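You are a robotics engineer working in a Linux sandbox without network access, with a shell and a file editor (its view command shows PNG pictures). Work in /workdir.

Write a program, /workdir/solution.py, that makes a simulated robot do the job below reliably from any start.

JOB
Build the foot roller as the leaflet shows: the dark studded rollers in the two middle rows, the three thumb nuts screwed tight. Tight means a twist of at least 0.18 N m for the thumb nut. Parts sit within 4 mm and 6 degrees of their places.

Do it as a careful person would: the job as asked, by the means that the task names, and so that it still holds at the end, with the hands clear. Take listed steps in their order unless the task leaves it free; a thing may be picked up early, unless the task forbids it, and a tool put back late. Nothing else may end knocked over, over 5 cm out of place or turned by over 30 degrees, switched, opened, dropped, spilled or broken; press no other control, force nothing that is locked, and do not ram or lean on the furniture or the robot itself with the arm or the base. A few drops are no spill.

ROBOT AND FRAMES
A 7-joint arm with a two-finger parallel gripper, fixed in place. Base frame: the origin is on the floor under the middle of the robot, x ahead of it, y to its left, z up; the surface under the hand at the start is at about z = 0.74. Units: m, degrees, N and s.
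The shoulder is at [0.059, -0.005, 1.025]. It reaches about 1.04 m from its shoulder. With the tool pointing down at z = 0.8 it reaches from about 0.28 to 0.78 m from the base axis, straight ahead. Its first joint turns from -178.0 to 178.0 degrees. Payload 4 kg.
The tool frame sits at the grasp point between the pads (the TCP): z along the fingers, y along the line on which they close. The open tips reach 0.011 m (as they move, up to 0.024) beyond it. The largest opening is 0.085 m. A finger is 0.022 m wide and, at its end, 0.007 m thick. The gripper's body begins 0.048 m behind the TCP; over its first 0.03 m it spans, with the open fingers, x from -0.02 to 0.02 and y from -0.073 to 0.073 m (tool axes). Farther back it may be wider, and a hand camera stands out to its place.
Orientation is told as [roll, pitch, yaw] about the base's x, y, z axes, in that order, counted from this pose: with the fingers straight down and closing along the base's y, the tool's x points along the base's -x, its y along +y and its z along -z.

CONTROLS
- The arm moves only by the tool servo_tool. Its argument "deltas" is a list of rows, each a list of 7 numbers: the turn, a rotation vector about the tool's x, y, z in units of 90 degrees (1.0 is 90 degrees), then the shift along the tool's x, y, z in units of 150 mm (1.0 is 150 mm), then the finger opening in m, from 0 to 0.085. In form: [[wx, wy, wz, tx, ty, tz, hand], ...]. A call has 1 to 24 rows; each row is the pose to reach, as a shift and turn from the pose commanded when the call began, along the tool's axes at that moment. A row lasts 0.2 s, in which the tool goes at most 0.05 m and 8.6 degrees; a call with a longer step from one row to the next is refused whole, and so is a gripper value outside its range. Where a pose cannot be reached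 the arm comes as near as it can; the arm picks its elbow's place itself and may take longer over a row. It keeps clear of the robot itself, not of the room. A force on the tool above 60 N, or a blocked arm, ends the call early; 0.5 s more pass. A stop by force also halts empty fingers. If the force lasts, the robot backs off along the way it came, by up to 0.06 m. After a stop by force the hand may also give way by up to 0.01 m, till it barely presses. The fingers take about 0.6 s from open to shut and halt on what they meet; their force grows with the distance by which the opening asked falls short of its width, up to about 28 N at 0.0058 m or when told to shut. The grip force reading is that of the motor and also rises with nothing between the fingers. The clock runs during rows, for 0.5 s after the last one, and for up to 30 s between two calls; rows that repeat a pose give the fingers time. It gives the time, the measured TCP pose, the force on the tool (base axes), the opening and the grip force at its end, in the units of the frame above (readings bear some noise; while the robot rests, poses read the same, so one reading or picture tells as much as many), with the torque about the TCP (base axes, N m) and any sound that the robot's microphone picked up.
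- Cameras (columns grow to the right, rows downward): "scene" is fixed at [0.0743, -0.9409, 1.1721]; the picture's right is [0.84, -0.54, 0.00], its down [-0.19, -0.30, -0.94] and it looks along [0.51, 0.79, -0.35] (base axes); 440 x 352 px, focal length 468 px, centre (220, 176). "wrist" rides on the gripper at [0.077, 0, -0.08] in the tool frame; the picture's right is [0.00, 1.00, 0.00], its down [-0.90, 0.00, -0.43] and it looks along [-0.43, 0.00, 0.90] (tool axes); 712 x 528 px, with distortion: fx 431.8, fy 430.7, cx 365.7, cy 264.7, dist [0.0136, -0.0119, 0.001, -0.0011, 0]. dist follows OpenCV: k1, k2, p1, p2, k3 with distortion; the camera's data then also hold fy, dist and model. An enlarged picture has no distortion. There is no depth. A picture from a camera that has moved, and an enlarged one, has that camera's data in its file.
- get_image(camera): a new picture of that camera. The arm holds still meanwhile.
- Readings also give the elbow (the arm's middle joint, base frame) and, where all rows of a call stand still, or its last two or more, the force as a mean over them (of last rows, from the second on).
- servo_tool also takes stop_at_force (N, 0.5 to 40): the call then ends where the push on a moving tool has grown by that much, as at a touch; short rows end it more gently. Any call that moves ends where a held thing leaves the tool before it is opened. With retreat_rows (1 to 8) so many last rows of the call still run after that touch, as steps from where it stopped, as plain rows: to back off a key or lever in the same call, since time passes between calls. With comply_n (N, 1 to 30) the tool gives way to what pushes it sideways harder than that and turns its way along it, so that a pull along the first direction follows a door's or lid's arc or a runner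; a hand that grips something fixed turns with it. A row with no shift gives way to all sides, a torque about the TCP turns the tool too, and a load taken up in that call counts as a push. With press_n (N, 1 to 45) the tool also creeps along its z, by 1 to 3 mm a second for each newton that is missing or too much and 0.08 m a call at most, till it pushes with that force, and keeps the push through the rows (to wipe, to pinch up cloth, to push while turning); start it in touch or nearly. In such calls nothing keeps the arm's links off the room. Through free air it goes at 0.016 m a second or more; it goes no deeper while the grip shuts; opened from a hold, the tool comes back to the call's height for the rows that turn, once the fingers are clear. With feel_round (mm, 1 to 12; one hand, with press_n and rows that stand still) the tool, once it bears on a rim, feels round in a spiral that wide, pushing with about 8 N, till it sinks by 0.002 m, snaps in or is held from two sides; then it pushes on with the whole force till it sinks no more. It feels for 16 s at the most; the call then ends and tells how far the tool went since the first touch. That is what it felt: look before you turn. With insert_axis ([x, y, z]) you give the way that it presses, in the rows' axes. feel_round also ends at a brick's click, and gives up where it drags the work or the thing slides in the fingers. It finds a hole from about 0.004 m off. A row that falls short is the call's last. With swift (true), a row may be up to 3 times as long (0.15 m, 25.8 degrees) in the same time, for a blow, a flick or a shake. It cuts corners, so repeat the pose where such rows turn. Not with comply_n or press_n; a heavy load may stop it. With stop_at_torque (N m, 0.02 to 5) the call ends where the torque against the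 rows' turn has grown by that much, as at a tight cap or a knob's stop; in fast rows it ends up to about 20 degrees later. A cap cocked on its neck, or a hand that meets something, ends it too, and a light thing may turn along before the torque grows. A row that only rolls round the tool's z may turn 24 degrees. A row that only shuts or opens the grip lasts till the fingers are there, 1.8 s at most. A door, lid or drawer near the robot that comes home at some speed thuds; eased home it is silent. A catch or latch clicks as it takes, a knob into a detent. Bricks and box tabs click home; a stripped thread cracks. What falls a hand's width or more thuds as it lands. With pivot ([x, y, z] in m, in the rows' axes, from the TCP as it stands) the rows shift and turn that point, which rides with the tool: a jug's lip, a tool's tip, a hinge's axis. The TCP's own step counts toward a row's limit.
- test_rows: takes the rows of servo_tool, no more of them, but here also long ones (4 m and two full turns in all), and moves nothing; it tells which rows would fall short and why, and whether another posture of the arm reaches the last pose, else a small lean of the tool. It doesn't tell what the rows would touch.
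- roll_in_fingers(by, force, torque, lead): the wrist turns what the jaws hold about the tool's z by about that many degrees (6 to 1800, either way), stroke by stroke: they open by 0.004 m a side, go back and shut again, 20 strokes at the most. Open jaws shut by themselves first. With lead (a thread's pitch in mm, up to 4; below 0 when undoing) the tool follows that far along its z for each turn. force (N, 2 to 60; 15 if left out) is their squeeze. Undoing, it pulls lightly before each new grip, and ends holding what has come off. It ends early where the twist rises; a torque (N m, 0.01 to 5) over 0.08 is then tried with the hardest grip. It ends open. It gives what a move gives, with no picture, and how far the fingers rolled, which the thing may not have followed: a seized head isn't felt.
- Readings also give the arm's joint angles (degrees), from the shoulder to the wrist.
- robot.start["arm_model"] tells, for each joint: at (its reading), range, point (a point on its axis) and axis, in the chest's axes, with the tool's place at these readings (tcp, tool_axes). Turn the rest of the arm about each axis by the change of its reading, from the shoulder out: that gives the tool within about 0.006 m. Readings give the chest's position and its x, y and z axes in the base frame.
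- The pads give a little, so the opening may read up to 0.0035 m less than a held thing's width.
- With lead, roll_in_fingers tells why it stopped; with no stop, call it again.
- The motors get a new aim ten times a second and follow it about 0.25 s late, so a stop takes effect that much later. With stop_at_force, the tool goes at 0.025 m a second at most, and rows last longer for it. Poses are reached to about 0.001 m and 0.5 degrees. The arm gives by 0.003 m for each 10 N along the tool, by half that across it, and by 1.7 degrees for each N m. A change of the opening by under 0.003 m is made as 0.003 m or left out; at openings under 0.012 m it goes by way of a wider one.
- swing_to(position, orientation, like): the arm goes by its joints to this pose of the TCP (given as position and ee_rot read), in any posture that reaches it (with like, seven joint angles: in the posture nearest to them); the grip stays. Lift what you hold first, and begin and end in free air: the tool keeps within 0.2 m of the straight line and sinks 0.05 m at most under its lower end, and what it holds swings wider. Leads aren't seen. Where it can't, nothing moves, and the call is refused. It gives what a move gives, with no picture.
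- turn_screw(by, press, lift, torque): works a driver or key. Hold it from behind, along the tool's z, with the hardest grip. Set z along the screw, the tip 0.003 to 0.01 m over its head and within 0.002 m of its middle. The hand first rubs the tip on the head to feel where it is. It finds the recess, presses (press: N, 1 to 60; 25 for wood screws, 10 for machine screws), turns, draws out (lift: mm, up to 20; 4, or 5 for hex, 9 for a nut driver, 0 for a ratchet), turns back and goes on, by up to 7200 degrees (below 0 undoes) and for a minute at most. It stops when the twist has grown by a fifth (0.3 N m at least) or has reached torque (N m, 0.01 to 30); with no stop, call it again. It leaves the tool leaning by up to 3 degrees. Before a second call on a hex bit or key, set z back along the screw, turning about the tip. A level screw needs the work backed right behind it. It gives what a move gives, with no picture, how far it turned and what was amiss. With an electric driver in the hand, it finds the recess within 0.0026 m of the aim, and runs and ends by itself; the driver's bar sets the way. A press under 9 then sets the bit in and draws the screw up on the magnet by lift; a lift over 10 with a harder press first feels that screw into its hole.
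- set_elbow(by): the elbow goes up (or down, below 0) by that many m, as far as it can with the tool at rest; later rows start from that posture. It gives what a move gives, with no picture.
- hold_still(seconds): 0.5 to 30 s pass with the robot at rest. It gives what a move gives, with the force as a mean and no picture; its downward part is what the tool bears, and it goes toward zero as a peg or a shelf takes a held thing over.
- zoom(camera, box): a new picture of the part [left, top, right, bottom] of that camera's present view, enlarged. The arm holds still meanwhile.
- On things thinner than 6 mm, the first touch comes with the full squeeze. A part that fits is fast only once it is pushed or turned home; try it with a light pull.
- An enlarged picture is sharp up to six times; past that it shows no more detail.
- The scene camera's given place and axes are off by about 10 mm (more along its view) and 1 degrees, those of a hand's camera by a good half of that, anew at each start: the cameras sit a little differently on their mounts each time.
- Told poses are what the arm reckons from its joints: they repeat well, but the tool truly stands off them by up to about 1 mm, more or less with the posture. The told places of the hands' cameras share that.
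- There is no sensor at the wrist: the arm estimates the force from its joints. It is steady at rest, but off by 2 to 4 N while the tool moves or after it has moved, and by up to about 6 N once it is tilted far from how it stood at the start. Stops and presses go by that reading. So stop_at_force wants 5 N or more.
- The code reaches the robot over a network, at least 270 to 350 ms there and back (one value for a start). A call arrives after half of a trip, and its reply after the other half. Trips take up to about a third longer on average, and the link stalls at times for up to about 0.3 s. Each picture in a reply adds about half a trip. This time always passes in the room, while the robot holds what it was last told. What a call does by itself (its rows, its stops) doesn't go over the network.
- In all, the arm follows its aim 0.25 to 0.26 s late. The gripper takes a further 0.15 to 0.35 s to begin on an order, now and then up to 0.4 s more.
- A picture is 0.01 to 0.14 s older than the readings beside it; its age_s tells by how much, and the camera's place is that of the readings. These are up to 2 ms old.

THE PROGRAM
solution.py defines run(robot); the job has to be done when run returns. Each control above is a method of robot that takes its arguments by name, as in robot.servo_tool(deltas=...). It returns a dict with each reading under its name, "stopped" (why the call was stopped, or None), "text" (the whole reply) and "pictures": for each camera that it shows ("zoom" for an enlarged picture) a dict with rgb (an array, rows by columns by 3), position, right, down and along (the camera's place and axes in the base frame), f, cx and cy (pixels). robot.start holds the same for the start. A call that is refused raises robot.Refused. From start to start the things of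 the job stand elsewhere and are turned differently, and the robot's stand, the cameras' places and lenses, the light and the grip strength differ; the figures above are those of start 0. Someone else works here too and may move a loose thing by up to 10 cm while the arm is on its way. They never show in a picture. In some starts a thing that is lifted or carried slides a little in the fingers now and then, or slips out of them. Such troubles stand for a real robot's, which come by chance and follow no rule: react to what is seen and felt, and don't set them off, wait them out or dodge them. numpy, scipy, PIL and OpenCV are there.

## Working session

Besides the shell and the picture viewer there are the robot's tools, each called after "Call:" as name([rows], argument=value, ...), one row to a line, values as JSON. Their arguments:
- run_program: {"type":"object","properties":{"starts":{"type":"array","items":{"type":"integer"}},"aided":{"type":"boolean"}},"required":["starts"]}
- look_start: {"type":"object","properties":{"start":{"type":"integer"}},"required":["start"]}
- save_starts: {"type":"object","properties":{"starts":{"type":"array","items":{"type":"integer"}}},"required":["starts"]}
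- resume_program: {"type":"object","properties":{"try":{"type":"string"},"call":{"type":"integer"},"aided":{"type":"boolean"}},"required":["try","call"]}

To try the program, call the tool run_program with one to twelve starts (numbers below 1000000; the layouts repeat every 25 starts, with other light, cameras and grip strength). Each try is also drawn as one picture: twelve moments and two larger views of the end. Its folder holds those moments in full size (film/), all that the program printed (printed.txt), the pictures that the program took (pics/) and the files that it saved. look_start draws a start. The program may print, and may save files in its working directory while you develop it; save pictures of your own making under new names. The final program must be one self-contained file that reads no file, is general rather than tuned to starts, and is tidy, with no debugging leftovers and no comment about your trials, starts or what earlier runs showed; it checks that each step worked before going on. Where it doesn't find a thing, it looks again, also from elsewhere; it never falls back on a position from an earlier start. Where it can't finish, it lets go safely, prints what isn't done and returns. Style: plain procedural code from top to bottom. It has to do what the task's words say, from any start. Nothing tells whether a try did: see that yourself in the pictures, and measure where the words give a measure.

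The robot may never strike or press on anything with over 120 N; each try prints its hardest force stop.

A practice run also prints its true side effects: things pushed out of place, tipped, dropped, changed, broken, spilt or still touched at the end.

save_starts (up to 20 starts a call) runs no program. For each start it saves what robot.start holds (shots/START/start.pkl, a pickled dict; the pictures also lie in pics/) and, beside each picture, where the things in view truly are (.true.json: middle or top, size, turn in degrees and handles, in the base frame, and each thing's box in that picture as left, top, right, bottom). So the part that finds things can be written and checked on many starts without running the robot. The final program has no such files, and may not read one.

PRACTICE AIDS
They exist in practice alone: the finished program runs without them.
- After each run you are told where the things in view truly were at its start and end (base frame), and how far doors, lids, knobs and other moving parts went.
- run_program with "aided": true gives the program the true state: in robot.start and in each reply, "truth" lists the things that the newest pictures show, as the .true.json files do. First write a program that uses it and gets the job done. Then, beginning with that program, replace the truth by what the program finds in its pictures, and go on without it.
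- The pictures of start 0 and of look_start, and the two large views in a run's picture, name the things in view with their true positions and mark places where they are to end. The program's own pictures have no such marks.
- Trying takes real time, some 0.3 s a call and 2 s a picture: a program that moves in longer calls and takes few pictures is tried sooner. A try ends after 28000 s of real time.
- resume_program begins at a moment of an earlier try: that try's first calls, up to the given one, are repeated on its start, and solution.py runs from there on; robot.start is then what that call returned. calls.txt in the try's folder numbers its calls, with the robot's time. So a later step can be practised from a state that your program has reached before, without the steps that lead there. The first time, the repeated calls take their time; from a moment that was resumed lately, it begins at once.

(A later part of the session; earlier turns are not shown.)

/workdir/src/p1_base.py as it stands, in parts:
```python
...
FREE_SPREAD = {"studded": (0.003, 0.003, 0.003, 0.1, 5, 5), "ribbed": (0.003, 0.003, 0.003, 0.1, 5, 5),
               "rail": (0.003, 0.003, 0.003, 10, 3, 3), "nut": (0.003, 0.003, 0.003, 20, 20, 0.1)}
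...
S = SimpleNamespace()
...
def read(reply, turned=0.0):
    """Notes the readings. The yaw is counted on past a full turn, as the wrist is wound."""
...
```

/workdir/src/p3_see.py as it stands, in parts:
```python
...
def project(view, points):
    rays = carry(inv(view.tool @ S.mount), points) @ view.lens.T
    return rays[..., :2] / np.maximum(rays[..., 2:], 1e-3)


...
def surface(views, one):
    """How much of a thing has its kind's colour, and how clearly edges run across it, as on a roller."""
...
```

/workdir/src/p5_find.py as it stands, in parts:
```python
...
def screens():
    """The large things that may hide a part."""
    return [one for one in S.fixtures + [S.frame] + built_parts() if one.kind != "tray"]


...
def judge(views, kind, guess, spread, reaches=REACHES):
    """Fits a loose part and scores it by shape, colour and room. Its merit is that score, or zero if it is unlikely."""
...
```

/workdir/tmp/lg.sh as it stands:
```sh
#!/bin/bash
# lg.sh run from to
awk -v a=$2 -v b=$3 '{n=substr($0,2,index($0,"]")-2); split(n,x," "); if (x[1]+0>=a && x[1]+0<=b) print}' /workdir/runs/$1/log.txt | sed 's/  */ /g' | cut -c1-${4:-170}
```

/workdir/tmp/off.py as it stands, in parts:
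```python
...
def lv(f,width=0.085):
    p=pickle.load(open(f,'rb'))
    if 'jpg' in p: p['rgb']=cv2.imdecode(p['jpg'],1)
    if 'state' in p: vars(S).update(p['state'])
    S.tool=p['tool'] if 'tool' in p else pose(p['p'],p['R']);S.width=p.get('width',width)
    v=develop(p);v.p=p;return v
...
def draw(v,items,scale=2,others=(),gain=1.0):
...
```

```bash
cd /workdir; tmp/lg.sh 035_start42 886 897 200;  tmp/lg.sh 035_start42 942 953 200; tmp/lg.sh 035_start42 1298 1311 200; sed -n 886,898p runs/035_start42/calls.txt | tr '\n' ';'; cat > tmp/d15.py <<'E'
exec(open('/workdir/tmp/off.py').read())
ims=[]
for k in (98,130):
    v=lv(f'runs/035_start42/v{k:03d}.pkl')
    ims.append(draw(v,[p for p in S.loose if p.kind=='nut'],scale=1,others=screens()))
cv2.imwrite('tmp/a.png',np.hstack(ims))
E
python tmp/d15.py
```

```text
[886 2099] see_again True v130 [ 690.8 -104.6 767.2] err [ 0.8 -0.6 0.2] (tilt 90 yaw -90.0) tool [ 683.3 -105.1 827. ] y180 l45 j[ 8. 47. 32. 113. -130. 36. 130.] 
[896 2115] pick False w 0.0319 [ 678.1 -103.4 815.4] y-179 l45 firm False 
[896 2115] build_in None 
[896 2115] put_aside None [ 678.1 -103.4 815.4] y-179 l45 
[942 2212] see_again True v141 [ 690.6 -104.5 767. ] err [ 0.6 -0.5 0. ] (tilt 90 yaw -90.0) tool [ 682.9 -104.1 826.6] y-180 l45 j[-38. 50. -34. 112. -23. -22. 49.] 
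[947 2221] STOP servo_tool in row 10: the force on the tool c [0.684, -0.1043, 0.7993] [1.8, -2.8, 2.6] 0.0323
[952 2228] pick False w 0.0323 [ 679.5 -102.3 819.3] y-179 l45 firm False 
[952 2228] build_in None 
[952 2228] put_aside None [ 679.5 -102.3 819.3] y-179 l45 
[1298 2965] see_again True v215 [ 692.8 -108.3 766.4] err [ 0.8 -1.3 -0.6] (tilt 90 yaw -90.0) tool [ 683.2 -108.2 827.1] y180 l46 j[ 4. 46. 29. 114. -132. 35. 133.] 
[1310 2984] STOP servo_tool in row 6: the held thing left the [0.68, -0.1077, 0.8096] [-1.2, 0.2, -0.1] 0.0
[1310 2984] pick False w 0.0 [ 680. -107.7 809.6] y-179 l45 firm False 
[1310 2984] build_in None 
886 2098.0 s servo_tool;887 2099.3 s hold_still;888 2099.7 s get_image;889 2101.3 s servo_tool;890 2102.5 s servo_tool;891 2103.8 s servo_tool;892 2105.2 s servo_tool;893 2108.1 s servo_tool;894 2109.5 s servo_tool;895 2110.8 s servo_tool;896 2112.1 s servo_tool;897 2113.3 s servo_tool;898 2114.7 s servo_tool;
```

View /workdir/tmp/a.png

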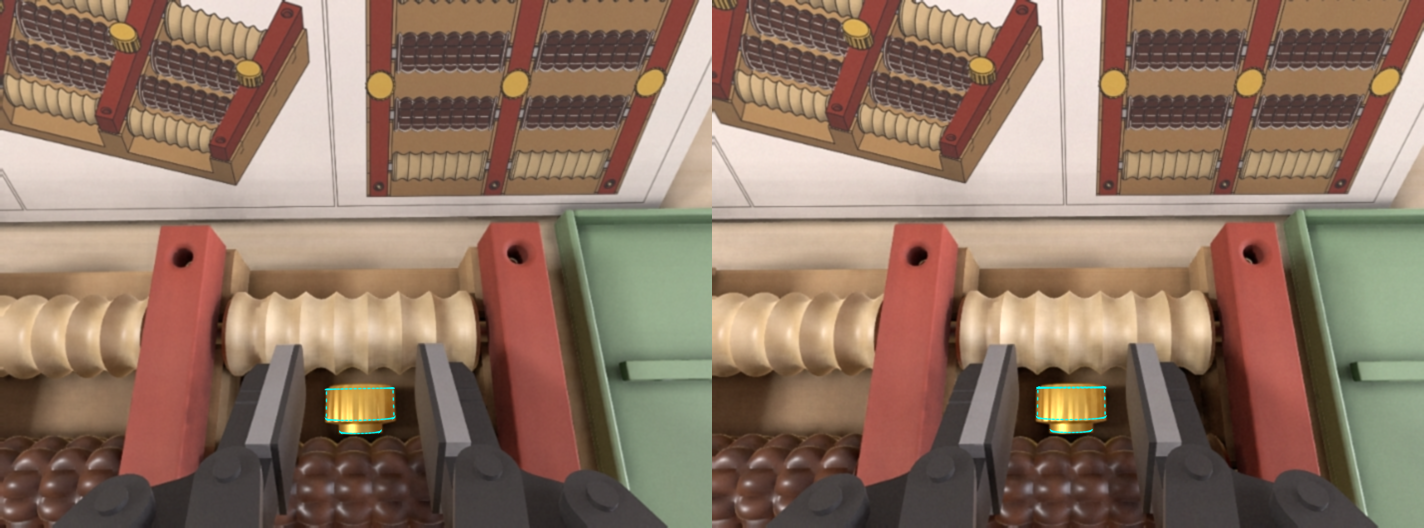

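```bash
cd /workdir; cat > tmp/d19.py <<'E'
exec(open('/workdir/tmp/off.py').read())
for k in (87,98,109,130,193,204,215):
    v=lv(f'runs/035_start42/v{k:03d}.pkl'); part=[p for p in S.loose if p.kind=='nut'][0]
    s=judge([v],'nut',part.place,np.divide(FREE_SPREAD['nut'],3)); c=project(v,s.place[:3,3]).astype(int)
    t=(v.tints-S.table_tint)[c[1]-3:c[1]+4,c[0]-20:c[0]+21:5].mean(0)
    print(k,round(s.match,2),round(s.share,2),surface([v],s),t[:,1],t[:,0] if k==98 else '')
E
python tmp/d19.py;  tmp/lg.sh 035_start45 680 1183 175 | grep "examine\|pick\|plan_drag\|held thing\|travel False\|insert" | cut -c1-140 | head -20
```

```text
87 0.27 0.94 [1.   0.07] [0.72 0.62 0.62 0.63 0.63 0.62 0.6  0.63 0.67] 
98 0.25 1.0 [1.   0.13] [0.72 0.58 0.56 0.62 0.56 0.58 0.58 0.59 0.59] [0.16 0.1  0.1  0.12 0.1  0.12 0.13 0.14 0.15]
109 0.3 0.96 [1.   0.09] [0.73 0.61 0.61 0.63 0.61 0.62 0.59 0.62 0.66] 
130 0.37 1.0 [1.   0.09] [0.7  0.59 0.56 0.6  0.55 0.56 0.61 0.56 0.7 ] 
193 0.23 1.0 [1.   0.19] [0.55 0.63 0.59 0.59 0.54 0.6  0.61 0.58 0.63] 
204 0.25 1.0 [1.   0.12] [0.54 0.64 0.61 0.58 0.54 0.62 0.6  0.61 0.63] 
215 0.36 1.0 [1.   0.07] [0.56 0.65 0.61 0.59 0.58 0.62 0.6  0.61 0.63] 
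[685 1370] examine None v101 at [647. 75.] -> nut[648.1 78. 768. ] ax[100. -0. -0.] zz-0.00 m0.42/0.31 err [-0.9 -0. 1. ] (tilt 85 yaw 90.0)
[713 1430] insert True [643.9 105.9 837. ] y-179 l12 j[ 19. 43. 13. 86. -10. 40. -2.] off [ 0.3 -0.4 1.1] 
[767 1706] pick False w 0.0251 [ 766.5 -398. 812.7] y138 l24 firm False 
[811 1796] examine None v116 at [ 430. -401.] -> nut[ 429.7 -400.4 748.9] ax[ 1. 4. 100.] zz1.00 m0.66/0.65 err [ 0.7 -0.4 0.9] (tilt 0 yaw 
[840 1869] insert True [643. -12.1 833.7] y163 l0 j[ 7. 49. 16. 73. -14. 60. -6.] off [ 0. -0.8 0.3] 
[915 2188] examine None v130 at [654. 82.] -> nut[648.2 78.9 767.6] ax[100. -5. 3.] zz0.03 m0.46/0.36 err [0.2 0.9 0.6] (tilt 90 yaw 88.0) c
[918 2205] plan_drag [646.5 76.8 808.5] y-92 l0 way [ -0.9 -26.6 -0. ] 
[986 2340] examine None v140 at [647. 47.] -> nut[647.4 45.4 767. ] ax[100. -3. 5.] zz0.05 m0.49/0.47 err [-0.6 0.4 0. ] (tilt 90 yaw -92.0)
[1006 2384] STOP servo_tool in row 6: the held thing left the [0.6365, 0.0464, 0.8171] [0.1, 1.6, 0.9] 0.0
[1006 2384] pick False w 0.0 [636.5 46.4 817.1] y178 l45 firm False 
[1045 2459] examine None v151 at [647. 54.] -> nut[644.8 50.1 768.2] ax[100. -1. 6.] zz0.06 m0.50/0.46 err [-0.2 1.1 1.2] (tilt 90 yaw -89.0
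[1065 2504] pick False w 0.0232 [636.2 51. 817.8] y178 l45 firm False 
[1110 2596] examine None v162 at [430. 54.] -> nut[431.6 49.3 753.4] ax[ -4. 100. -1.] zz-0.01 m0.44/0.44 err [-0.4 -0.7 0.4] (tilt 90 yaw 2
[1139 2658] insert True [ 624.5 -136.7 830.2] y-158 l67 j[-50. 57. -16. 117. 65. -52. -0.] off [-0.5 -0.9 0.8] 
```

```bash
cd /workdir; tmp/lg.sh 035_start41 400 2260 175 | grep "examine\|pick\|plan_drag\|held thing\|travel False\|insert\|STRESS\|put_aside" | sed 's/examine None//; s/ err .*(tilt/ (tilt/; s/ cpu.*//; s/servo_tool//; s/ j\[.*\] off/ off/' | cut -c1-120 | head -112
```

```text
[407 748] STOP  STRESS drop [0.6341, -0.1072, 0.8571] [1.1, -0.5, 1.3] 0.0
[407 748] travel False [632.9 -47.4 850.7] y178 l20 at [ 634.1 -107.2 857.1] y179 l20 
[407 748] insert False [ 634.1 -107.2 857.1] y179 l20 off [ 3. -59.5 46.4] 
[409 752] put_aside None [ 634.5 -106.8 887.3] y179 l20 
[446 824]  v64 at [ 640. -191.] -> rai[ 641.2 -188.9 751.2] ax[-100. 3. -1.] zz0.15 m0.76/0.56 (tilt 90 yaw 91.0)
[474 886] insert True [632.4 -47.8 810.8] y178 l20 off [ 0.5 -0.1 -0.2] 
[478 891] plan_drag [ 641.8 -197. 787.2] y-174 l10 way [-66.2 -7. 0. ] 
[489 918] put_aside None [ 576.5 -204.4 822.7] y-174 l10 
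[527 994]  v77 at [ 584. -198.] -> rai[ 579.1 -196.3 753. ] ax[-100. 4. -0.] zz-0.04 m0.71/0.69 (tilt 90 yaw 88.0)
[543 1042] pick False w 0.0201 [ 488.5 -191.6 817.9] y178 l3 firm False 
[550 1060] put_aside None [ 381.2 -290.5 785.5] y-90 l57 
[588 1141]  v88 at [ 423. -198.] -> rai[ 418.3 -196.6 749.6] ax[ 1. 100. -1.] zz0.61 m0.46/0.36 (tilt 0 yaw -1.0)
[604 1184] pick False w 0.0 [ 402.8 -199.1 777.4] y-87 l38 firm False 
[606 1188] put_aside None [ 385. -198.4 799.5] y-87 l38 
[645 1268]  v99 at [ 430. -198.] -> rai[ 427.6 -195.3 748.5] ax[ 6. 100. -1.] zz0.61 m0.43/0.33 (tilt 0 yaw -4.0)
[671 1328] pick False w 0.0053 [ 412.5 -200.8 775.6] y-82 l47 firm False 
[673 1332] put_aside None [ 393.7 -199.5 797.1] y-82 l47 
[711 1410]  v113 at [ 444. -205.] -> rai[ 446. -202.1 747.1] ax[20. 98. -1.] zz0.93 m0.47/0.31 (tilt 0 yaw -11.0)
[727 1449] pick False w 0.0184 [ 439.4 -196.4 817.6] y75 l28 firm False 
[731 1458] put_aside None [ 430. -195.6 811.4] y90 l20 
[769 1536]  v124 at [ 430. -198.] -> rai[ 431.8 -200.2 747.8] ax[ 2. 100. -1.] zz0.93 m0.44/0.31 (tilt 0 yaw -1.0)
[785 1579] STOP  in row 6: the held thing left the [0.4232, -0.1947, 0.8157] [1.3, -1.4, 0.9] 0.0
[785 1579] pick False w 0.0 [ 423.2 -194.7 815.7] y86 l28 firm False 
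[787 1582] put_aside None [ 413.1 -194.9 844. ] y86 l28 
[825 1661]  v135 at [ 430. -198.] -> rai[ 429. -198.5 746.2] ax[ 8. 100. -1.] zz0.87 m0.42/0.21 (tilt 0 yaw -5.0)
[831 1688] pick False w 0.0296 [ 451.7 -247.7 800.4] y91 l35 firm False 
[831 1688] put_aside None [ 451.7 -247.7 800.4] y91 l35 
[834 1695] travel False [ 560. -100. 1050.] y91 l35 at [ 555.6 -106.6 1041.1] y90 l35 
[870 1769]  v146 at [ 430. -198.] -> rai[ 429.6 -199.7 748.3] ax[ 8. 100. 0.] zz0.62 m0.45/0.36 (tilt 0 yaw -5.0)
[870 1769] plan_drag [ 431.7 -199.9 789.6] y180 l0 way [-66.6 0. 0. ] 
[880 1808] put_aside None [ 364.9 -200. 824.6] y-180 l0 
[918 1883]  v156 at [ 374. -198.] -> rai[ 373.2 -200.7 748.8] ax[33. 94. -1.] zz0.91 m0.45/0.36 (tilt 0 yaw -19.0)
[933 1923] pick False w 0.0 [ 363. -201.3 782.3] y-105 l32 firm False 
[935 1928] put_aside None [ 350.3 -196.9 804.6] y-105 l32 
[973 2008]  v167 at [ 388. -198.] -> rai[ 382.7 -204.6 748.3] ax[39. 92. 1.] zz1.00 m0.52/0.51 (tilt 0 yaw -23.0)
[1002 2076] insert True [ 629.3 -165.4 810.4] y178 l20 off [ 0.4 -0.4 -0. ] 
[1023 2118] STOP  STRESS drop [0.6353, 0.0808, 0.8598] [3.1, 1.0, -1.1] 0.0
[1023 2118] travel False [635.6 80.6 858.9] y118 l44 at [635.3 80.8 859.8] y118 l44 
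[1023 2118] insert False [635.3 80.8 859.8] y118 l44 off [-0.4 0.2 24.9] 
[1025 2122] put_aside None [635.6 80.6 889.4] y118 l44 
[1064 2195]  v181 at [640. 33.] -> nut[640.4 33.2 784.6] ax[-41. -21. -89.] zz-0.89 m0.48/0.47 (tilt 152 yaw -17.0)
[1083 2241] pick False w 0.0151 [637. 29.1 843.7] y-145 l35 firm False
[1090 2260] put_aside None [416.8 299.9 810.3] y0 l0 
[1128 2336]  v193 at [ 493. -457.] -> nut[ 493.9 -461.6 750.1] ax[ 2. 2. 100.] zz1.00 m0.53/0.52 (tilt 0 yaw 105.0)
[1131 2362] travel False [324.4 309.7 874.8] y179 l47 at [393.7 -48.6 897. ] y165 l30 
[1137 2374]  v195 at [430. 306.] -> nut[432. 295.9 751.5] ax[-49. -3. 87.] zz0.87 m0.34/0.24 (tilt 90 yaw 92.0)
[1145 2406] pick False w 0.0364 [421.6 294.7 800.9] y-176 l29 firm True 
[1145 2406] put_aside None [421.6 294.7 800.9] y-176 l29 
[1183 2478]  v206 at [430. 306.] -> nut[429.9 301.9 750.2] ax[-33. -32. 89.] zz0.89 m0.39/0.32 (tilt 90 yaw 92.0)
[1192 2510] pick False w 0.0355 [423.4 294.6 799.9] y-137 l27 firm True 
[1192 2510] put_aside None [423.4 294.6 799.9] y-137 l27 
[1230 2582]  v217 at [430. 306.] -> nut[430.7 301.5 751.7] ax[-99. -3. 10.] zz0.10 m0.32/0.32 (tilt 90 yaw 92.0)
[1297 2702] insert False [629.3 61.3 851.1] y-124 l59 off [-0. 0.1 22.6] 
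[1302 2715] put_aside None [419.9 36.3 797.2] y-126 l58 
[1340 2792]  v233 at [430. 54.] -> nut[430.8 49. 744.6] ax[ -1. 5. -100.] zz-1.00 m0.52/0.42 (tilt 180 yaw 24.0)
[1350 2827]  v236 at [ 493. -457.] -> nut[ 493.1 -460.4 747.6] ax[ 7. -9. 99.] zz0.99 m0.51/0.50 (tilt 0 yaw 105.0)
[1355 2848] pick False w 0.0364 [424.5 53.5 799.3] y134 l42 firm False 
[1355 2848] put_aside None [424.5 53.5 799.3] y134 l42 
[1393 2925]  v247 at [430. 54.] -> nut[430.9 49.1 744.8] ax[ 0. 5. -100.] zz-1.00 m0.54/0.44 (tilt 180 yaw 24.0)
[1393 2925] plan_drag [432.1 50. 781.4] y180 l0 way [-25. 0. 0.] 
[1423 2993] put_aside None [402.3 50. 820.6] y180 l0 
[1461 3063]  v257 at [388. 47.] -> nut[386. 48.2 746.1] ax[ 0. 1. -100.] zz-1.00 m0.57/0.53 (tilt 180 yaw 24.0)
[1477 3099] pick False w 0.0257 [378.9 54.1 798.1] y138 l40 firm False 
[1483 3116] put_aside None [390.9 29.4 793.7] y90 l46 
[1521 3190]  v268 at [ 493. -457.] -> nut[ 491.6 -459.5 748. ] ax[ 26. -16. 95.] zz0.95 m0.50/0.42 (tilt 0 yaw 105.0)
[1530 3224]  v271 at [395. 54.] -> nut[392.8 47.2 753. ] ax[ -1. 100. 1.] zz0.01 m0.41/0.41 (tilt 90 yaw 0.0)
[1599 3342] insert False [628.4 65.1 852.6] y-145 l65 off [-0. 0.1 22.6] 
[1604 3355] put_aside None [419.1 38.4 800.2] y-132 l65 
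[1642 3432]  v287 at [430. 54.] -> nut[430.5 48.9 745.8] ax[ -0. 1. 100.] zz1.00 m0.58/0.56 (tilt 0 yaw -27.0)
[1676 3496] insert True [641. 72. 832.5] y151 l0 off [-0.5 0.3 0.4] 
[1730 3780] insert False [628.7 -46.1 858.4] y172 l44 off [-0.2 0.1 23.8] 
[1732 3783] put_aside None [628.9 -46. 888.1] y172 l44 
[1769 3848]  v304 at [ 703. -450.] -> nut[ 706.9 -452.2 756.3] ax[ 0. 1. 100.] zz1.00 m0.57/0.56 (tilt 0 yaw 166.0) | nu
[1783 3887] pick False w 0.0364 [ 704.6 -452.6 824.5] y147 l28 firm False 
[1783 3887] put_aside None [ 704.6 -452.6 824.5] y147 l28 
[1821 3959]  v318 at [ 486. -457.] -> nut[ 486.3 -459. 748.1] ax[ 19. -20. 96.] zz0.96 m0.50/0.45 (tilt 0 yaw 103.0)
[1908 4115] insert False [624.5 -46.8 859.2] y175 l46 off [-0. -0.9 23.2] 
[1913 4128] put_aside None [421.9 -54.8 804.5] y-147 l45 
[1951 4202]  v337 at [430. -51.] -> nut[431.6 -50.5 745.3] ax[-41. 3. 91.] zz0.91 m0.46/0.23 (tilt 0 yaw -162.0)
[1960 4235]  v340 at [ 486. -457.] -> nut[ 485.3 -458.7 753.9] ax[ 1. -2. 100.] zz1.00 m0.54/0.53 (tilt 0 yaw 103.0)
[1968 4269] pick False w 0.0364 [ 485.7 -459.5 803.9] y174 l1 firm True 
[1968 4269] put_aside None [ 485.7 -459.5 803.9] y174 l1 
[2006 4341]  v351 at [430. -51.] -> nut[431.9 -50.8 745.8] ax[-52. 2. 85.] zz0.85 m0.42/0.20 (tilt 0 yaw -162.0)
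[2015 4375]  v354 at [ 486. -457.] -> nut[ 485.2 -458.5 752.8] ax[ 4. -5. 100.] zz1.00 m0.52/0.51 (tilt 0 yaw 103.0)
[2046 4447] insert True [623.4 -46. 841.5] y166 l36 off [ 0.2 -0.1 1.6] 
[2091 4715] pick False w 0.0444 [417.9 -41.3 801.5] y34 l20 firm False 
[2091 4715] put_aside None [417.9 -41.3 801.5] y34 l20 
[2129 4791]  v370 at [430. -51.] -> nut[430.9 -51.7 748. ] ax[ 22. 30. -93.] zz-0.93 m0.30/0.24 (tilt 0 yaw -162.0)
[2146 4831] pick False w 0.026 [430. -52.5 801.6] y53 l16 firm False 
[2148 4839] STOP  STRESS drop [0.4294, -0.0704, 0.8497] [0.8, -2.2, -0.1] 0.0
[2148 4839] travel False [430. -71. 782.7] y90 l44 at [429.4 -70.4 849.7] y90 l44 
[2150 4843] put_aside None [429.6 -71.1 879.2] y90 l44 
[2187 4915]  v381 at [430. -37.] -> nut[430.9 -34.9 744.7] ax[ 1. 1. 100.] zz1.00 m0.57/0.51 (tilt 0 yaw -142.0)
[2212 4965] insert True [ 629.1 -165. 834.9] y151 l2 off [-0.4 -0.3 1.8] 
```

```bash
cd /workdir; ls; ls src tmp | head -100; wc -l src/*.py; cat tmp/build.sh
```

```text
pics
runs
shots
solution.py
src
src_v1
start0
tmp
src:
c1.py
dev.py
e1.py
e2.py
e3.py
e4.py
e5.py
explib.py
p1_base.py
p2_shapes.py
p3_see.py
p4_room.py
p5_find.py
p6_steps.py
stress.py
stress2.py
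stress3.py

tmp:
a.png
b.png
ba0.py
build.sh
col.py
cs0.pkl
cs1.pkl
d1.py
d10.py
d11.py
d12.py
d13.py
d14.py
d15.py
d16.py
d17.py
d18.py
d19.py
d2.py
d3.py
d4.py
d5.py
d6.py
d7.py
d8.py
d9.py
e.py
ed.py
ef.py
ev.sh
f1.py
f2.py
fit0.py
geo.py
lay.py
lf.py
lg.sh
mont.py
mounts.pkl
nuts.py
o1.txt
o2.txt
off.py
outl.py
r1.py
res.sh
resume.py
scenes.png
sh.sh
slips.py
t1.py
t2.py
t3.py
t4.py
t5.py
t6.py
t7.py
t8.py
t9.py
wrists.png
x1.py
   17 src/c1.py
   88 src/dev.py
   22 src/e1.py
   51 src/e2.py
   23 src/e3.py
   30 src/e4.py
   14 src/e5.py
   63 src/explib.py
  227 src/p1_base.py
  215 src/p2_shapes.py
  233 src/p3_see.py
  258 src/p4_room.py
  308 src/p5_find.py
  303 src/p6_steps.py
   25 src/stress.py
   14 src/stress2.py
   25 src/stress3.py
 1916 total
#!/bin/bash
cd /workdir
if [ "$1" = final ]; then cat src/p[0-9]*.py > solution.py; else cat src/p[0-9]*.py $2 src/dev.py > solution.py; fi
python -c "import ast;ast.parse(open('solution.py').read())" && wc -l solution.py
```

```bash
cd /workdir; cat src/p1_base.py src/p2_shapes.py
```

```text
"""Builds the foot roller: studded rollers, ribbed rollers, cover rails, thumb nuts.

Every part is found by fitting its outline to wrist pictures: where it lies, again just before it is
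gripped, in the fingers above its place, and once more after it has been let go. After any mishap the
table is looked over anew; a part that lies awkwardly is freed, set down on a clear spot and taken again.
Lengths are in m and angles in degrees. A pose is a 4 x 4 matrix in the base frame.
"""
from functools import cache
from itertools import product
from types import SimpleNamespace

import cv2
import numpy as np
from numpy.linalg import inv, norm
from scipy import fft, ndimage
from scipy.optimize import least_squares
from scipy.spatial.transform import Rotation

X, Y, Z = np.eye(3)

# The robot.
FINGERS_DOWN = np.diag([-1.0, 1.0, -1.0])
SHOULDER = np.array([0.06, 0.0, 1.025])
WRIST_TO_TCP, FULL_REACH, EASY_REACH, FOLDED_REACH, NEAREST_WRIST = 0.3095, 0.729, 0.69, 0.25, 0.28
TIP, PAD, OPEN, FINGER_LINK = 0.024, 0.011, 0.085, 0.0575

# The frame: x runs along its three walls, z up from the table.
TABLE = 0.74
WALL_Y, WALL_HALF, WALL_END, WALL_TOP, FLOOR_TOP = 0.119, 0.012, 0.111, 0.039, 0.0148
WALLS, ROWS, HOLES = (-WALL_Y, 0.0, WALL_Y), (-0.078, -0.026, 0.026, 0.078), (-0.1, 0.0, 0.1)
ROW_PITCH, NOTCH_HALF, NOTCH_MOUTH, NOTCH_BLIND, LIP_Z = 0.052, 0.0046, 0.0062, 0.0148, 0.0378
AXLE_Z, DOWEL_TOP, STUD_TOP = 0.033, 0.049, 0.069

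# The other things, each about its middle, with x along its length.
HALF = {"studded": (0.046, 0.016, 0.016), "ribbed": (0.046, 0.016, 0.016), "rail": (0.111, 0.009, 0.01),
        "nut": (0.013, 0.013, 0.0085), "frame": (WALL_END, WALL_Y + WALL_HALF, WALL_TOP)}
NAMES = {"studded": "studded roller", "ribbed": "ribbed roller", "rail": "cover rail", "nut": "thumb nut"}
ROLLERS = ("studded", "ribbed")
PIN, PIN_END, END_RIM, FLANGE = 0.0035, 0.054, 0.014, 0.0435
RIB_PITCH, RIB_GROOVE, BEAD_PITCH, BEAD_GROOVE, BEAD_TOP = 0.01229, 0.003, 0.01215, 0.0014, 0.0156
BORE, BORE_Z = 0.0036, 0.0085
NUT_FACE, KNURL, KNURL_Z, COLLAR, COLLAR_Z = 0.0115, 0.0128, (-0.0037, 0.007), 0.0075, (-0.0085, -0.0055)
TRAY_FLOOR, TRAY_CLEATS, TRAY_TOP, TRAY_RIM, CLEAT_X = 0.006, 0.012, 0.016, 0.005, 0.06
FOOT_X, FOOT_Y, BOARD_Z, BOARD_LENGTH, BOARD_LEAN = 0.0965, 0.21, 0.0085, 0.296, 30
NUT_TRAVEL, NUT_LEAD, SNUG_TORQUE, TIGHT_TORQUES = 0.006, 1.0, 0.15, (0.27, 0.24, 0.22, 0.2, 0.2, 0.19, 0.18, 0.18)

# Colours beside the table's: bounds of log(red / green), log(green / blue) and log(green).
TINTS = {"studded": ((0.04, -0.3, -3), (0.42, 0.25, -0.55)), "ribbed": ((-0.1, -0.03, -0.75), (0.1, 0.2, 1)),
         "rail": ((0.33, -0.4, -3), (2, 0.3, 1)), "nut": ((-0.1, 0.33, -1.3), (0.4, 3, 1)),
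         "tray": ((-2, -0.02, -2), (-0.13, 0.4, 1)), "frame": ((0.05, 0.08, -1.2), (0.25, 0.33, 1))}
FAINT, TEXTURE, RIBBING, EDGE_NOISE, VIEW_DISTANCE = 0.025, 0.28, 0.055, 1.5, 0.23
REACHES = (6, 4, 3, 2, 2)
LEVEL_SPREAD = (0.003, 0.003, 0.001, 0.5, 0.5, 3)
FREE_SPREAD = {"studded": (0.003, 0.003, 0.003, 0.1, 5, 5), "ribbed": (0.003, 0.003, 0.003, 0.1, 5, 5),
               "rail": (0.003, 0.003, 0.003, 10, 3, 3), "nut": (0.003, 0.003, 0.003, 20, 20, 0.1)}

# How each part is taken: its width, the opening round it, how far below its middle the fingertips go, and the
# height over its seat to look from; then the leans of the hand along it and the shifts of the grip to choose from.
ROLLER_GRIP = SimpleNamespace(width=0.031, opening=0.042, depth=0.006, hover=0.028, pitches=(0, 15, -15, 30, -30, 45),
                              alongs=(0, -0.012, 0.012, -0.024, 0.024, -0.036, 0.036), asides=(0, -0.003, 0.003),
                              highers=(0, 0.0015, 0.003, 0.0045))
RAIL_GRIP = SimpleNamespace(width=0.018, opening=0.029, depth=0.005, hover=0.04, pitches=(20, 10, 0, 30, 40, 50),
                            alongs=(0, -0.052, 0.052, -0.09, 0.09), asides=(0, -0.003, 0.003),
                            highers=(0, 0.003, 0.006, 0.009))
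NUT_GRIP = SimpleNamespace(width=0.0256, opening=0.036, depth=0.004, hover=0.024, pitches=range(0, 68, 2),
                           alongs=(0, -0.004, 0.004, -0.007, 0.007), asides=(0, -0.004, 0.004, -0.012, 0.012),
                           highers=(0, 0.002, 0.0035, 0.005, 0.0066))
GRIPS = {"studded": ROLLER_GRIP, "ribbed": ROLLER_GRIP, "rail": RAIL_GRIP, "nut": NUT_GRIP}
PINCH_OPENING, PINCH_RANGE, STROKE = 0.032, 0.01, 0.005
LOOK_UP, PRESS, CARRY_Z, FIRM_LOSS, ATTEMPTS = 0.03, 0.003, TABLE + 0.085, 0.0062, 14

# The leaflet's steps: each part with its seat in the frame.
STEPS = ([(kind, (x, y, AXLE_Z), 90) for kind, rows in (("studded", ROWS[1:3]), ("ribbed", ROWS[::3]))
          for y in (WALL_Y / 2, -WALL_Y / 2) for x in rows]
         + [("rail", (0, y, WALL_TOP + HALF["rail"][2]), 0) for y in WALLS[::-1]]
         + [("nut", (0, y, WALL_TOP + 2 * HALF["rail"][2] + HALF["nut"][2]), 0) for y in WALLS[::-1]])

# Where to look from: over the table (x, y, lean), and round the frame (x, y, z, yaw, lean, lean's heading).
OVERVIEW_Z = 1.05
OVERVIEW = [(0.56, -0.1, 32), (0.56, -0.45, 32), (0.66, -0.55, 50), (0.56, 0.25, 32),
            (0.36, 0.25, 25), (0.36, -0.1, 25), (0.36, -0.45, 25)]
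ASIDES = (0.0, 0.08, -0.08)
WORK_SPACE = np.array([[0.15, -0.8, TABLE + 0.009], [1.05, 0.65, TABLE + 0.08]])
FRAME_VIEWS = [(0, 0, 0.19, 180, 0, 0), (0, -0.03, 0.16, 90, 25, -90), (0, 0, 0.16, 180, 25, 0),
               (0, 0.03, 0.16, 270, 25, 90)]

# What is known while the job goes on; run() tells what it holds.
S = SimpleNamespace()


# ---------------------------------------------------------------- poses

def turn(vector):
    return Rotation.from_rotvec(vector, degrees=True).as_matrix()


def pose(place=(0, 0, 0), axes=np.eye(3)):
    result = np.eye(4)
    result[:3, :3], result[:3, 3] = axes, place
    return result


def small_move(change):
    """The pose for a shift followed by a rotation vector in radians."""
    return pose(change[:3], cv2.Rodrigues(np.array(change[3:], float))[0])


def carry(frame, points):
    return np.asarray(points) @ frame[:3, :3].T + frame[:3, 3]


def shifted(frame, by):
    return pose(frame[:3, 3] + by, frame[:3, :3])


def gap(a, b):
    """Distance and angle between two poses."""
    return norm(a[:3, 3] - b[:3, 3]), np.degrees(Rotation.from_matrix(a[:3, :3].T @ b[:3, :3]).magnitude())


def near(a, b, distance, angle):
    return gap(a, b)[0] < distance and gap(a, b)[1] < angle


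def heading(vector):
    return np.degrees(np.arctan2(vector[..., 1], vector[..., 0]))


def nearest_angle(angle, to):
    return to + (angle - to + 180) % 360 - 180


def attitude(yaw, lean=0.0, toward=0.0):
    """Tool axes: turned by yaw, then with the fingers leaning toward a heading."""
    return turn(turn(toward * Z) @ -Y * lean) @ turn(yaw * Z) @ FINGERS_DOWN


def yaw_and_lean(axes):
    """Splits tool axes into a yaw and the rotation vector of their lean."""
    hinge = np.cross(-Z, axes[:, 2])
    lean = hinge / max(norm(hinge), 1e-9) * np.degrees(np.arctan2(norm(hinge), -axes[2, 2]))
    return heading((turn(-lean) @ axes @ FINGERS_DOWN)[:, 0]), lean


def easy_yaw(place):
    """The yaw at which the last joint stands in the middle of its range."""
    return 180 + heading(place - SHOULDER)


def stretch(tool):
    """The wrist's distance from the shoulder, for one or many poses of the tool."""
    return norm(tool[..., :3, 3] - WRIST_TO_TCP * tool[..., :3, 2] - SHOULDER, axis=-1)


# ---------------------------------------------------------------- moving

def read(reply, turned=0.0):
    """Notes the readings. The yaw is counted on past a full turn, as the wrist is wound."""
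    axes = Rotation.from_euler("xyz", reply["ee_rot"], degrees=True).as_matrix() @ FINGERS_DOWN
    S.tool = pose(reply["position"], axes)
    S.yaw = nearest_angle(yaw_and_lean(axes)[0], S.yaw + turned)
    S.width = reply["gripper_width"]
    S.joints = np.array(reply["joint angles"])
    return reply


def line_to(start, goal, yaw, step):
    """Poses on the straight way to the goal, turning within the last joint's range, and the yaw at the end."""
    lean = yaw_and_lean(start[:3, :3])[1]
    end_yaw, end_lean = yaw_and_lean(goal[:3, :3])
    end_yaw = nearest_angle(end_yaw, yaw if gap(start, goal)[1] < 20 else easy_yaw(goal[:3, 3]))
    count = int(np.ceil(0.01 + max(gap(start, goal)[0] / step, (abs(end_yaw - yaw) + norm(end_lean - lean)) / 7)))
    shares = np.arange(1, count + 1) / count
    if count > 2:
        shares = np.r_[0.4, np.arange(1, count), count - 0.4, count] / count
    return [pose(start[:3, 3] + s * (goal[:3, 3] - start[:3, 3]),
                 turn(lean + s * (end_lean - lean)) @ attitude(yaw + s * (end_yaw - yaw))) for s in shares], end_yaw


def move(goal, step=0.04, touch=None):
    """Goes straight to the goal, or till a touch of that force. Tells whether nothing stopped it."""
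    way = line_to(S.tool, goal, S.yaw, step)[0] + [goal]
    limit = {"stop_at_force": touch} if touch else {}
    aim = S.tool
    for first in range(0, len(way), 22):
        rows = []
        for row in way[first:first + 22]:
            delta = inv(aim) @ row
            rotation = Rotation.from_matrix(delta[:3, :3]).as_rotvec(degrees=True)
            rows.append(np.r_[rotation / 90, delta[:3, 3] / 0.15, S.opening].tolist())
        try:
            if read(S.robot.servo_tool(deltas=rows, **limit))["stopped"]:
                return False
        except S.robot.Refused:
            return False
        aim = row
    return True


def align(goal):
    """Goes to the goal and takes out what error is left."""
    for _ in range(4):
        distance, angle = gap(S.tool, goal)
        if distance < 0.0004 and angle < 0.2:
            break
        if not move(goal, step=0.025):
            return False
    return gap(S.tool, goal)[0] < 0.002


def set_fingers(opening):
    if opening != S.opening:
        S.opening = float(opening)
        read(S.robot.servo_tool(deltas=[[0, 0, 0, 0, 0, 0, S.opening]]))


def swing(goal):
    """Goes to a goal high over the table with the elbow up and the wrist unwound."""
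    like = [-heading(goal[:3, 3] - SHOULDER), 25, 0, 80, 0, 45, 0]
    orientation = Rotation.from_matrix(goal[:3, :3] @ FINGERS_DOWN).as_euler("xyz", degrees=True)
    try:
        reply = S.robot.swing_to(position=goal[:3, 3].tolist(), orientation=orientation.tolist(), like=like)
    except S.robot.Refused:
        move(goal)
    else:
        read(reply, easy_yaw(goal[:3, 3]) - S.yaw)


# ---------------------------------------------------------------- shapes

def thing(kind, place):
    return SimpleNamespace(kind=kind, place=place, solids=solids(kind))


def teeth():
    """The stretches of a wall between its notches."""
    cuts = [-WALL_END] + [row + side * NOTCH_MOUTH for row in ROWS for side in (-1, 1)] + [WALL_END]
    return list(zip(cuts[::2], cuts[1::2]))


def box(xs, ys, zs, axis=None):
    """A solid between these bounds; with an axis, the cylinder within them."""
    bounds = np.sort([xs, ys, zs])
    return pose(bounds.mean(1)), (bounds[:, 1] - bounds[:, 0]) / 2, axis


def about(half, middle=0.0):
    return middle - half, middle + half


@cache
def solids(kind):
    if kind == "frame":
        found = [box(about(WALL_END), about(WALL_Y), (0, FLOOR_TOP))]
        for y in WALLS:
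            found.append(box(about(WALL_END), about(WALL_HALF, y), (0, AXLE_Z - PIN)))
            found += [box(xs, about(WALL_HALF, y), (0, WALL_TOP)) for xs in teeth()]
            found += [box(about(0.003, x), about(0.003, y), (WALL_TOP, top), 2)
                      for x, top in zip(HOLES, (DOWEL_TOP, STUD_TOP, DOWEL_TOP))]
        return found
    if kind == "leaflet":
        board = pose([-FOOT_X, 0, BOARD_Z], turn(BOARD_LEAN * Y)) @ pose([0.005, 0, BOARD_LENGTH / 2])
        return [(board, np.array([0.005, FOOT_Y, BOARD_LENGTH / 2]), None),
                box(about(FOOT_X), about(FOOT_Y), (0, 0.002)), box((0, FOOT_X), about(FOOT_Y - 0.03), (0, 0.15))]
    x, y, z = HALF[kind]
    if kind in ROLLERS:
        return [box(about(x), about(y), about(z), 0), box(about(PIN_END), about(PIN), about(PIN), 0)]
    return [box(about(x), about(y), about(z), 2 if kind == "nut" else None)]


def tray(place, x, y):
    """A tray of these half sizes, with the cleats that the rails lie on."""
    found = [box(about(x), about(y), (0, TRAY_FLOOR))]
    for side in (-1, 1):
        found += [box(about(0.005, side * CLEAT_X), about(y), (0, TRAY_CLEATS)),
                  box((side * x, side * (x - TRAY_RIM)), about(y), (0, TRAY_TOP)),
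                  box(about(x), (side * y, side * (y - TRAY_RIM)), (0, TRAY_TOP))]
    return SimpleNamespace(kind="tray", place=place, solids=found, half=np.array([x, y]))


def link(start, end, half_width):
    """A bar of the finger's linkage between two pivots in the tool's y-z plane."""
    span = np.subtract(end, start)
    place = pose([0, *np.add(start, end) / 2], turn(heading(span) * X))
    return place, np.array([half_width, norm(span) / 2 + 0.005, 0.0065]), None


def finger_swing(opening):
    """The angle in radians of the links that carry the fingers, and how far the tips are then drawn back."""
    swung = np.arccos((opening / 2 - 0.0055) / FINGER_LINK)
    return swung, FINGER_LINK * (1 - np.sin(swung))


@cache
def finger_solids(opening):
    """The pads and the links that carry them, in the tool frame."""
    swung, back = finger_swing(opening)
    y, z = opening / 2, -0.0205 - back
    elbow = np.array([0.0306, -0.0835]) + 0.0317 * np.array([np.cos(swung - 0.99), np.sin(swung - 0.99)])
    found = []
    for side in (-1, 1):
        flip = np.array([side, 1])
        knuckle, wrist = flip * (y + 0.0077, z), flip * (y + 0.0257, z - 0.0065)
        found += [box(about(PAD), (side * y, side * (y + 0.008)), (z + 0.028, TIP - back)),
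                  box(about(PAD), (side * y, side * (y + 0.014)), (z, z + 0.028)),
                  link(knuckle, wrist, 0.014), link(wrist, flip * elbow, 0.009),
                  link(knuckle, flip * (0.0132, -0.0775), 0.0195)]
    return found


def hand_solids(opening):
    """The fingers, the palm, the wrist and what is fixed to it, in the tool frame."""
    return finger_solids(opening) + [
        box(about(0.02), about(0.058), (-0.095, -0.068)), box(about(0.038), about(0.038), (-0.17, -0.09), 2),
        box(about(0.047), about(0.047), (-0.36, -0.15), 2), box((0.055, 0.097), about(0.017), (-0.117, -0.073)),
        box((-0.054, -0.03), about(0.018), (-0.117, -0.077)), box((0.03, 0.076), about(0.046), (-0.167, -0.123))]


def placed_solids(things):
    return [(one.place @ place, half, axis) for one in things for place, half, axis in one.solids]


def line(start, end, spacing=0.004):
    """Points along a straight edge, each with the edge's direction."""
    span = np.subtract(end, start)
    count = max(3, round(norm(span) / spacing))
    shares = (np.arange(count)[:, None] + 0.5) / count
    return np.hstack([start + shares * span, np.tile(span / norm(span), (count, 1))])


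def arc(middle, u, v, radius, half_angle, count):
    angles = ((np.arange(count)[:, None] + 0.5) / count * 2 - 1) * half_angle
    return np.hstack([middle + radius * (np.cos(angles) * u + np.sin(angles) * v),
                      np.cos(angles) * v - np.sin(angles) * u])


def facing(axis, eye):
    """The eye's distance from an axis, the way toward it and the way across."""
    toward = eye - axis * (eye @ axis) + 1e-9
    return norm(toward), toward / norm(toward), np.cross(axis, toward / norm(toward))


def drum_edges(axis, ends, radius, eye, count):
    """What is seen of a cylinder: its two sides, the near rim, part of the far one."""
    distance, u, v = facing(axis, eye)
    limb = np.arccos(min(radius / distance, 1))
    edges = []
    for end, outward in zip(ends, (-1, 1)):
        half_angle = np.pi if outward * (eye @ axis - end) > 0 else limb
        edges.append(arc(end * axis, u, v, radius, half_angle, round(count * half_angle / np.pi)))
    for side in (-1, 1) if limb > 0.5 else ():
        offset = radius * (np.cos(limb) * u + side * np.sin(limb) * v)
        edges.append(line(offset + ends[0] * axis, offset + ends[1] * axis, 0.003))
    return edges


def box_edges(half, eye, spacing):
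    """The edges that bound a box as the eye sees it."""
    edges = []
    for (along, a, b), side_a, side_b in product(((0, 1, 2), (1, 2, 0), (2, 0, 1)), (-1, 1), (-1, 1)):
        if (side_a * eye[a] > half[a]) != (side_b * eye[b] > half[b]):
            x, y, z = np.diag(half)[[along, a, b]]
            edges.append(line(side_a * y + side_b * z - x, side_a * y + side_b * z + x, spacing))
    return edges


def roller_edges(kind, eye):
    """A roller's two wavy sides, its end rims and its pins."""
    end, crest, _ = HALF[kind]
    along = np.arange(-end, end + 1e-6, 0.00025)[:, None]
    if kind == "ribbed":
        radius = crest - RIB_GROOVE * abs(np.cos(np.pi * along / RIB_PITCH))
    else:
        radius = BEAD_TOP - BEAD_GROOVE * abs(np.sin(np.pi * along / BEAD_PITCH))
    radius = np.where(abs(along) > FLANGE, np.interp(abs(along), (FLANGE, end), (crest, END_RIM)), radius)
    distance, u, v = facing(X, eye)
    angles = np.radians(np.arange(30, 150, 3))
    scale = distance / (max(distance, 2 * crest) - radius * np.cos(angles))
    xs = np.arange(-end + 0.001, end, 0.001)
    slots = np.rint((eye[0] + (along - eye[0]) * scale - xs[0]) / 0.001).astype(int).clip(-1, len(xs)) + 1
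    width = np.zeros(len(xs) + 2)
    np.maximum.at(width, slots, radius * np.sin(angles) * scale)
    width, slope = width[1:-1, None], np.gradient(width[1:-1], 0.001)[:, None]
    edges = [np.hstack([xs[:, None] * X + side * width * v, (X + side * slope * v) / np.hypot(1, slope)])[::2]
             for side in (-1, 1)]
    for side in (-1, 1):
        edges.append(arc(side * end * X, u, v, END_RIM, np.pi, 32) if side * eye[0] > end
                     else arc(side * FLANGE * X, u, v, crest, 1.3, 16))
        pin = drum_edges(X, sorted([side * end, side * PIN_END]), PIN, eye, 8)
        edges += [pin[side > 0]] + pin[2:]
    return edges


@cache
def frame_edges():
    """The walls' top edges, their feet on the floor and the lips of their notches."""
    edges = []
    for y, side in product(WALLS, (-1, 1)):
        face = y + side * WALL_HALF
        edges += [line([a + 0.001, face, WALL_TOP], [b - 0.001, face, WALL_TOP]) for a, b in teeth()]
        edges.append(line([side * WALL_END, y - WALL_HALF, WALL_TOP], [side * WALL_END, y + WALL_HALF, WALL_TOP]))
        if side * y > 0:
            continue
        edges.append(line([-WALL_END, face, FLOOR_TOP], [WALL_END, face, FLOOR_TOP], 0.01))
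        back = face - side * NOTCH_BLIND if y else 0
        for row in ROWS:
            edges += [line([x, face, LIP_Z], [x, back, LIP_Z]) for x in about(NOTCH_HALF, row)]
            if y:
                edges.append(line([row - NOTCH_HALF, back, WALL_TOP], [row + NOTCH_HALF, back, WALL_TOP]))
    for x, side in product(about(WALL_END), (-1, 1)):
        edges.append(line([x, side * WALL_HALF, FLOOR_TOP], [x, side * (WALL_Y - WALL_HALF), FLOOR_TOP], 0.007))
    return edges


def outline(kind, eye):
    """Edge points with their directions, as seen from an eye; all in the thing's own frame."""
    if kind == "frame":
        edges = list(frame_edges())
        for part in S.built:
            own = outline(part.kind, carry(inv(part.seat), eye))[::1 if part.kind == "rail" else 4]
            edges.append(np.hstack([carry(part.seat, own[:, :3]), own[:, 3:] @ part.seat[:3, :3].T]))
    elif kind in ROLLERS:
        edges = roller_edges(kind, eye)
    elif kind == "nut":
        edges = drum_edges(Z, KNURL_Z, KNURL, eye, 48)
        if eye[2] > 0.2 * norm(eye):
            edges[1] = arc(HALF[kind][2] * Z, X, Y, NUT_FACE, np.pi, 64)
        else:
            edges.append(drum_edges(Z, COLLAR_Z, COLLAR, eye, 32)[0])
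        if eye[2] < -0.3 * norm(eye):
            edges.append(arc(COLLAR_Z[0] * Z, X, Y, BORE, np.pi, 24))
    elif kind == "rail":
        edges = box_edges(HALF[kind], eye, 0.004)
        edges += [arc(x * X + np.sign(eye[2]) * BORE_Z * Z, X, Y, BORE, np.pi, 16) for x in HOLES
                  if abs(eye[2]) > 0.6 * abs(eye[1])]
    else:
        slope = BOARD_LENGTH * turn(BOARD_LEAN * Y) @ Z
        edges = [line([-FOOT_X, -FOOT_Y, 0.002], [-FOOT_X, FOOT_Y, 0.002], 0.008)]
        for y in about(FOOT_Y):
            corner = np.array([-FOOT_X, y, BOARD_Z])
            edges += [line([-FOOT_X, y, 0.002], [FOOT_X, y, 0.002]), line(corner, corner + slope)]
    return np.vstack(edges)
```

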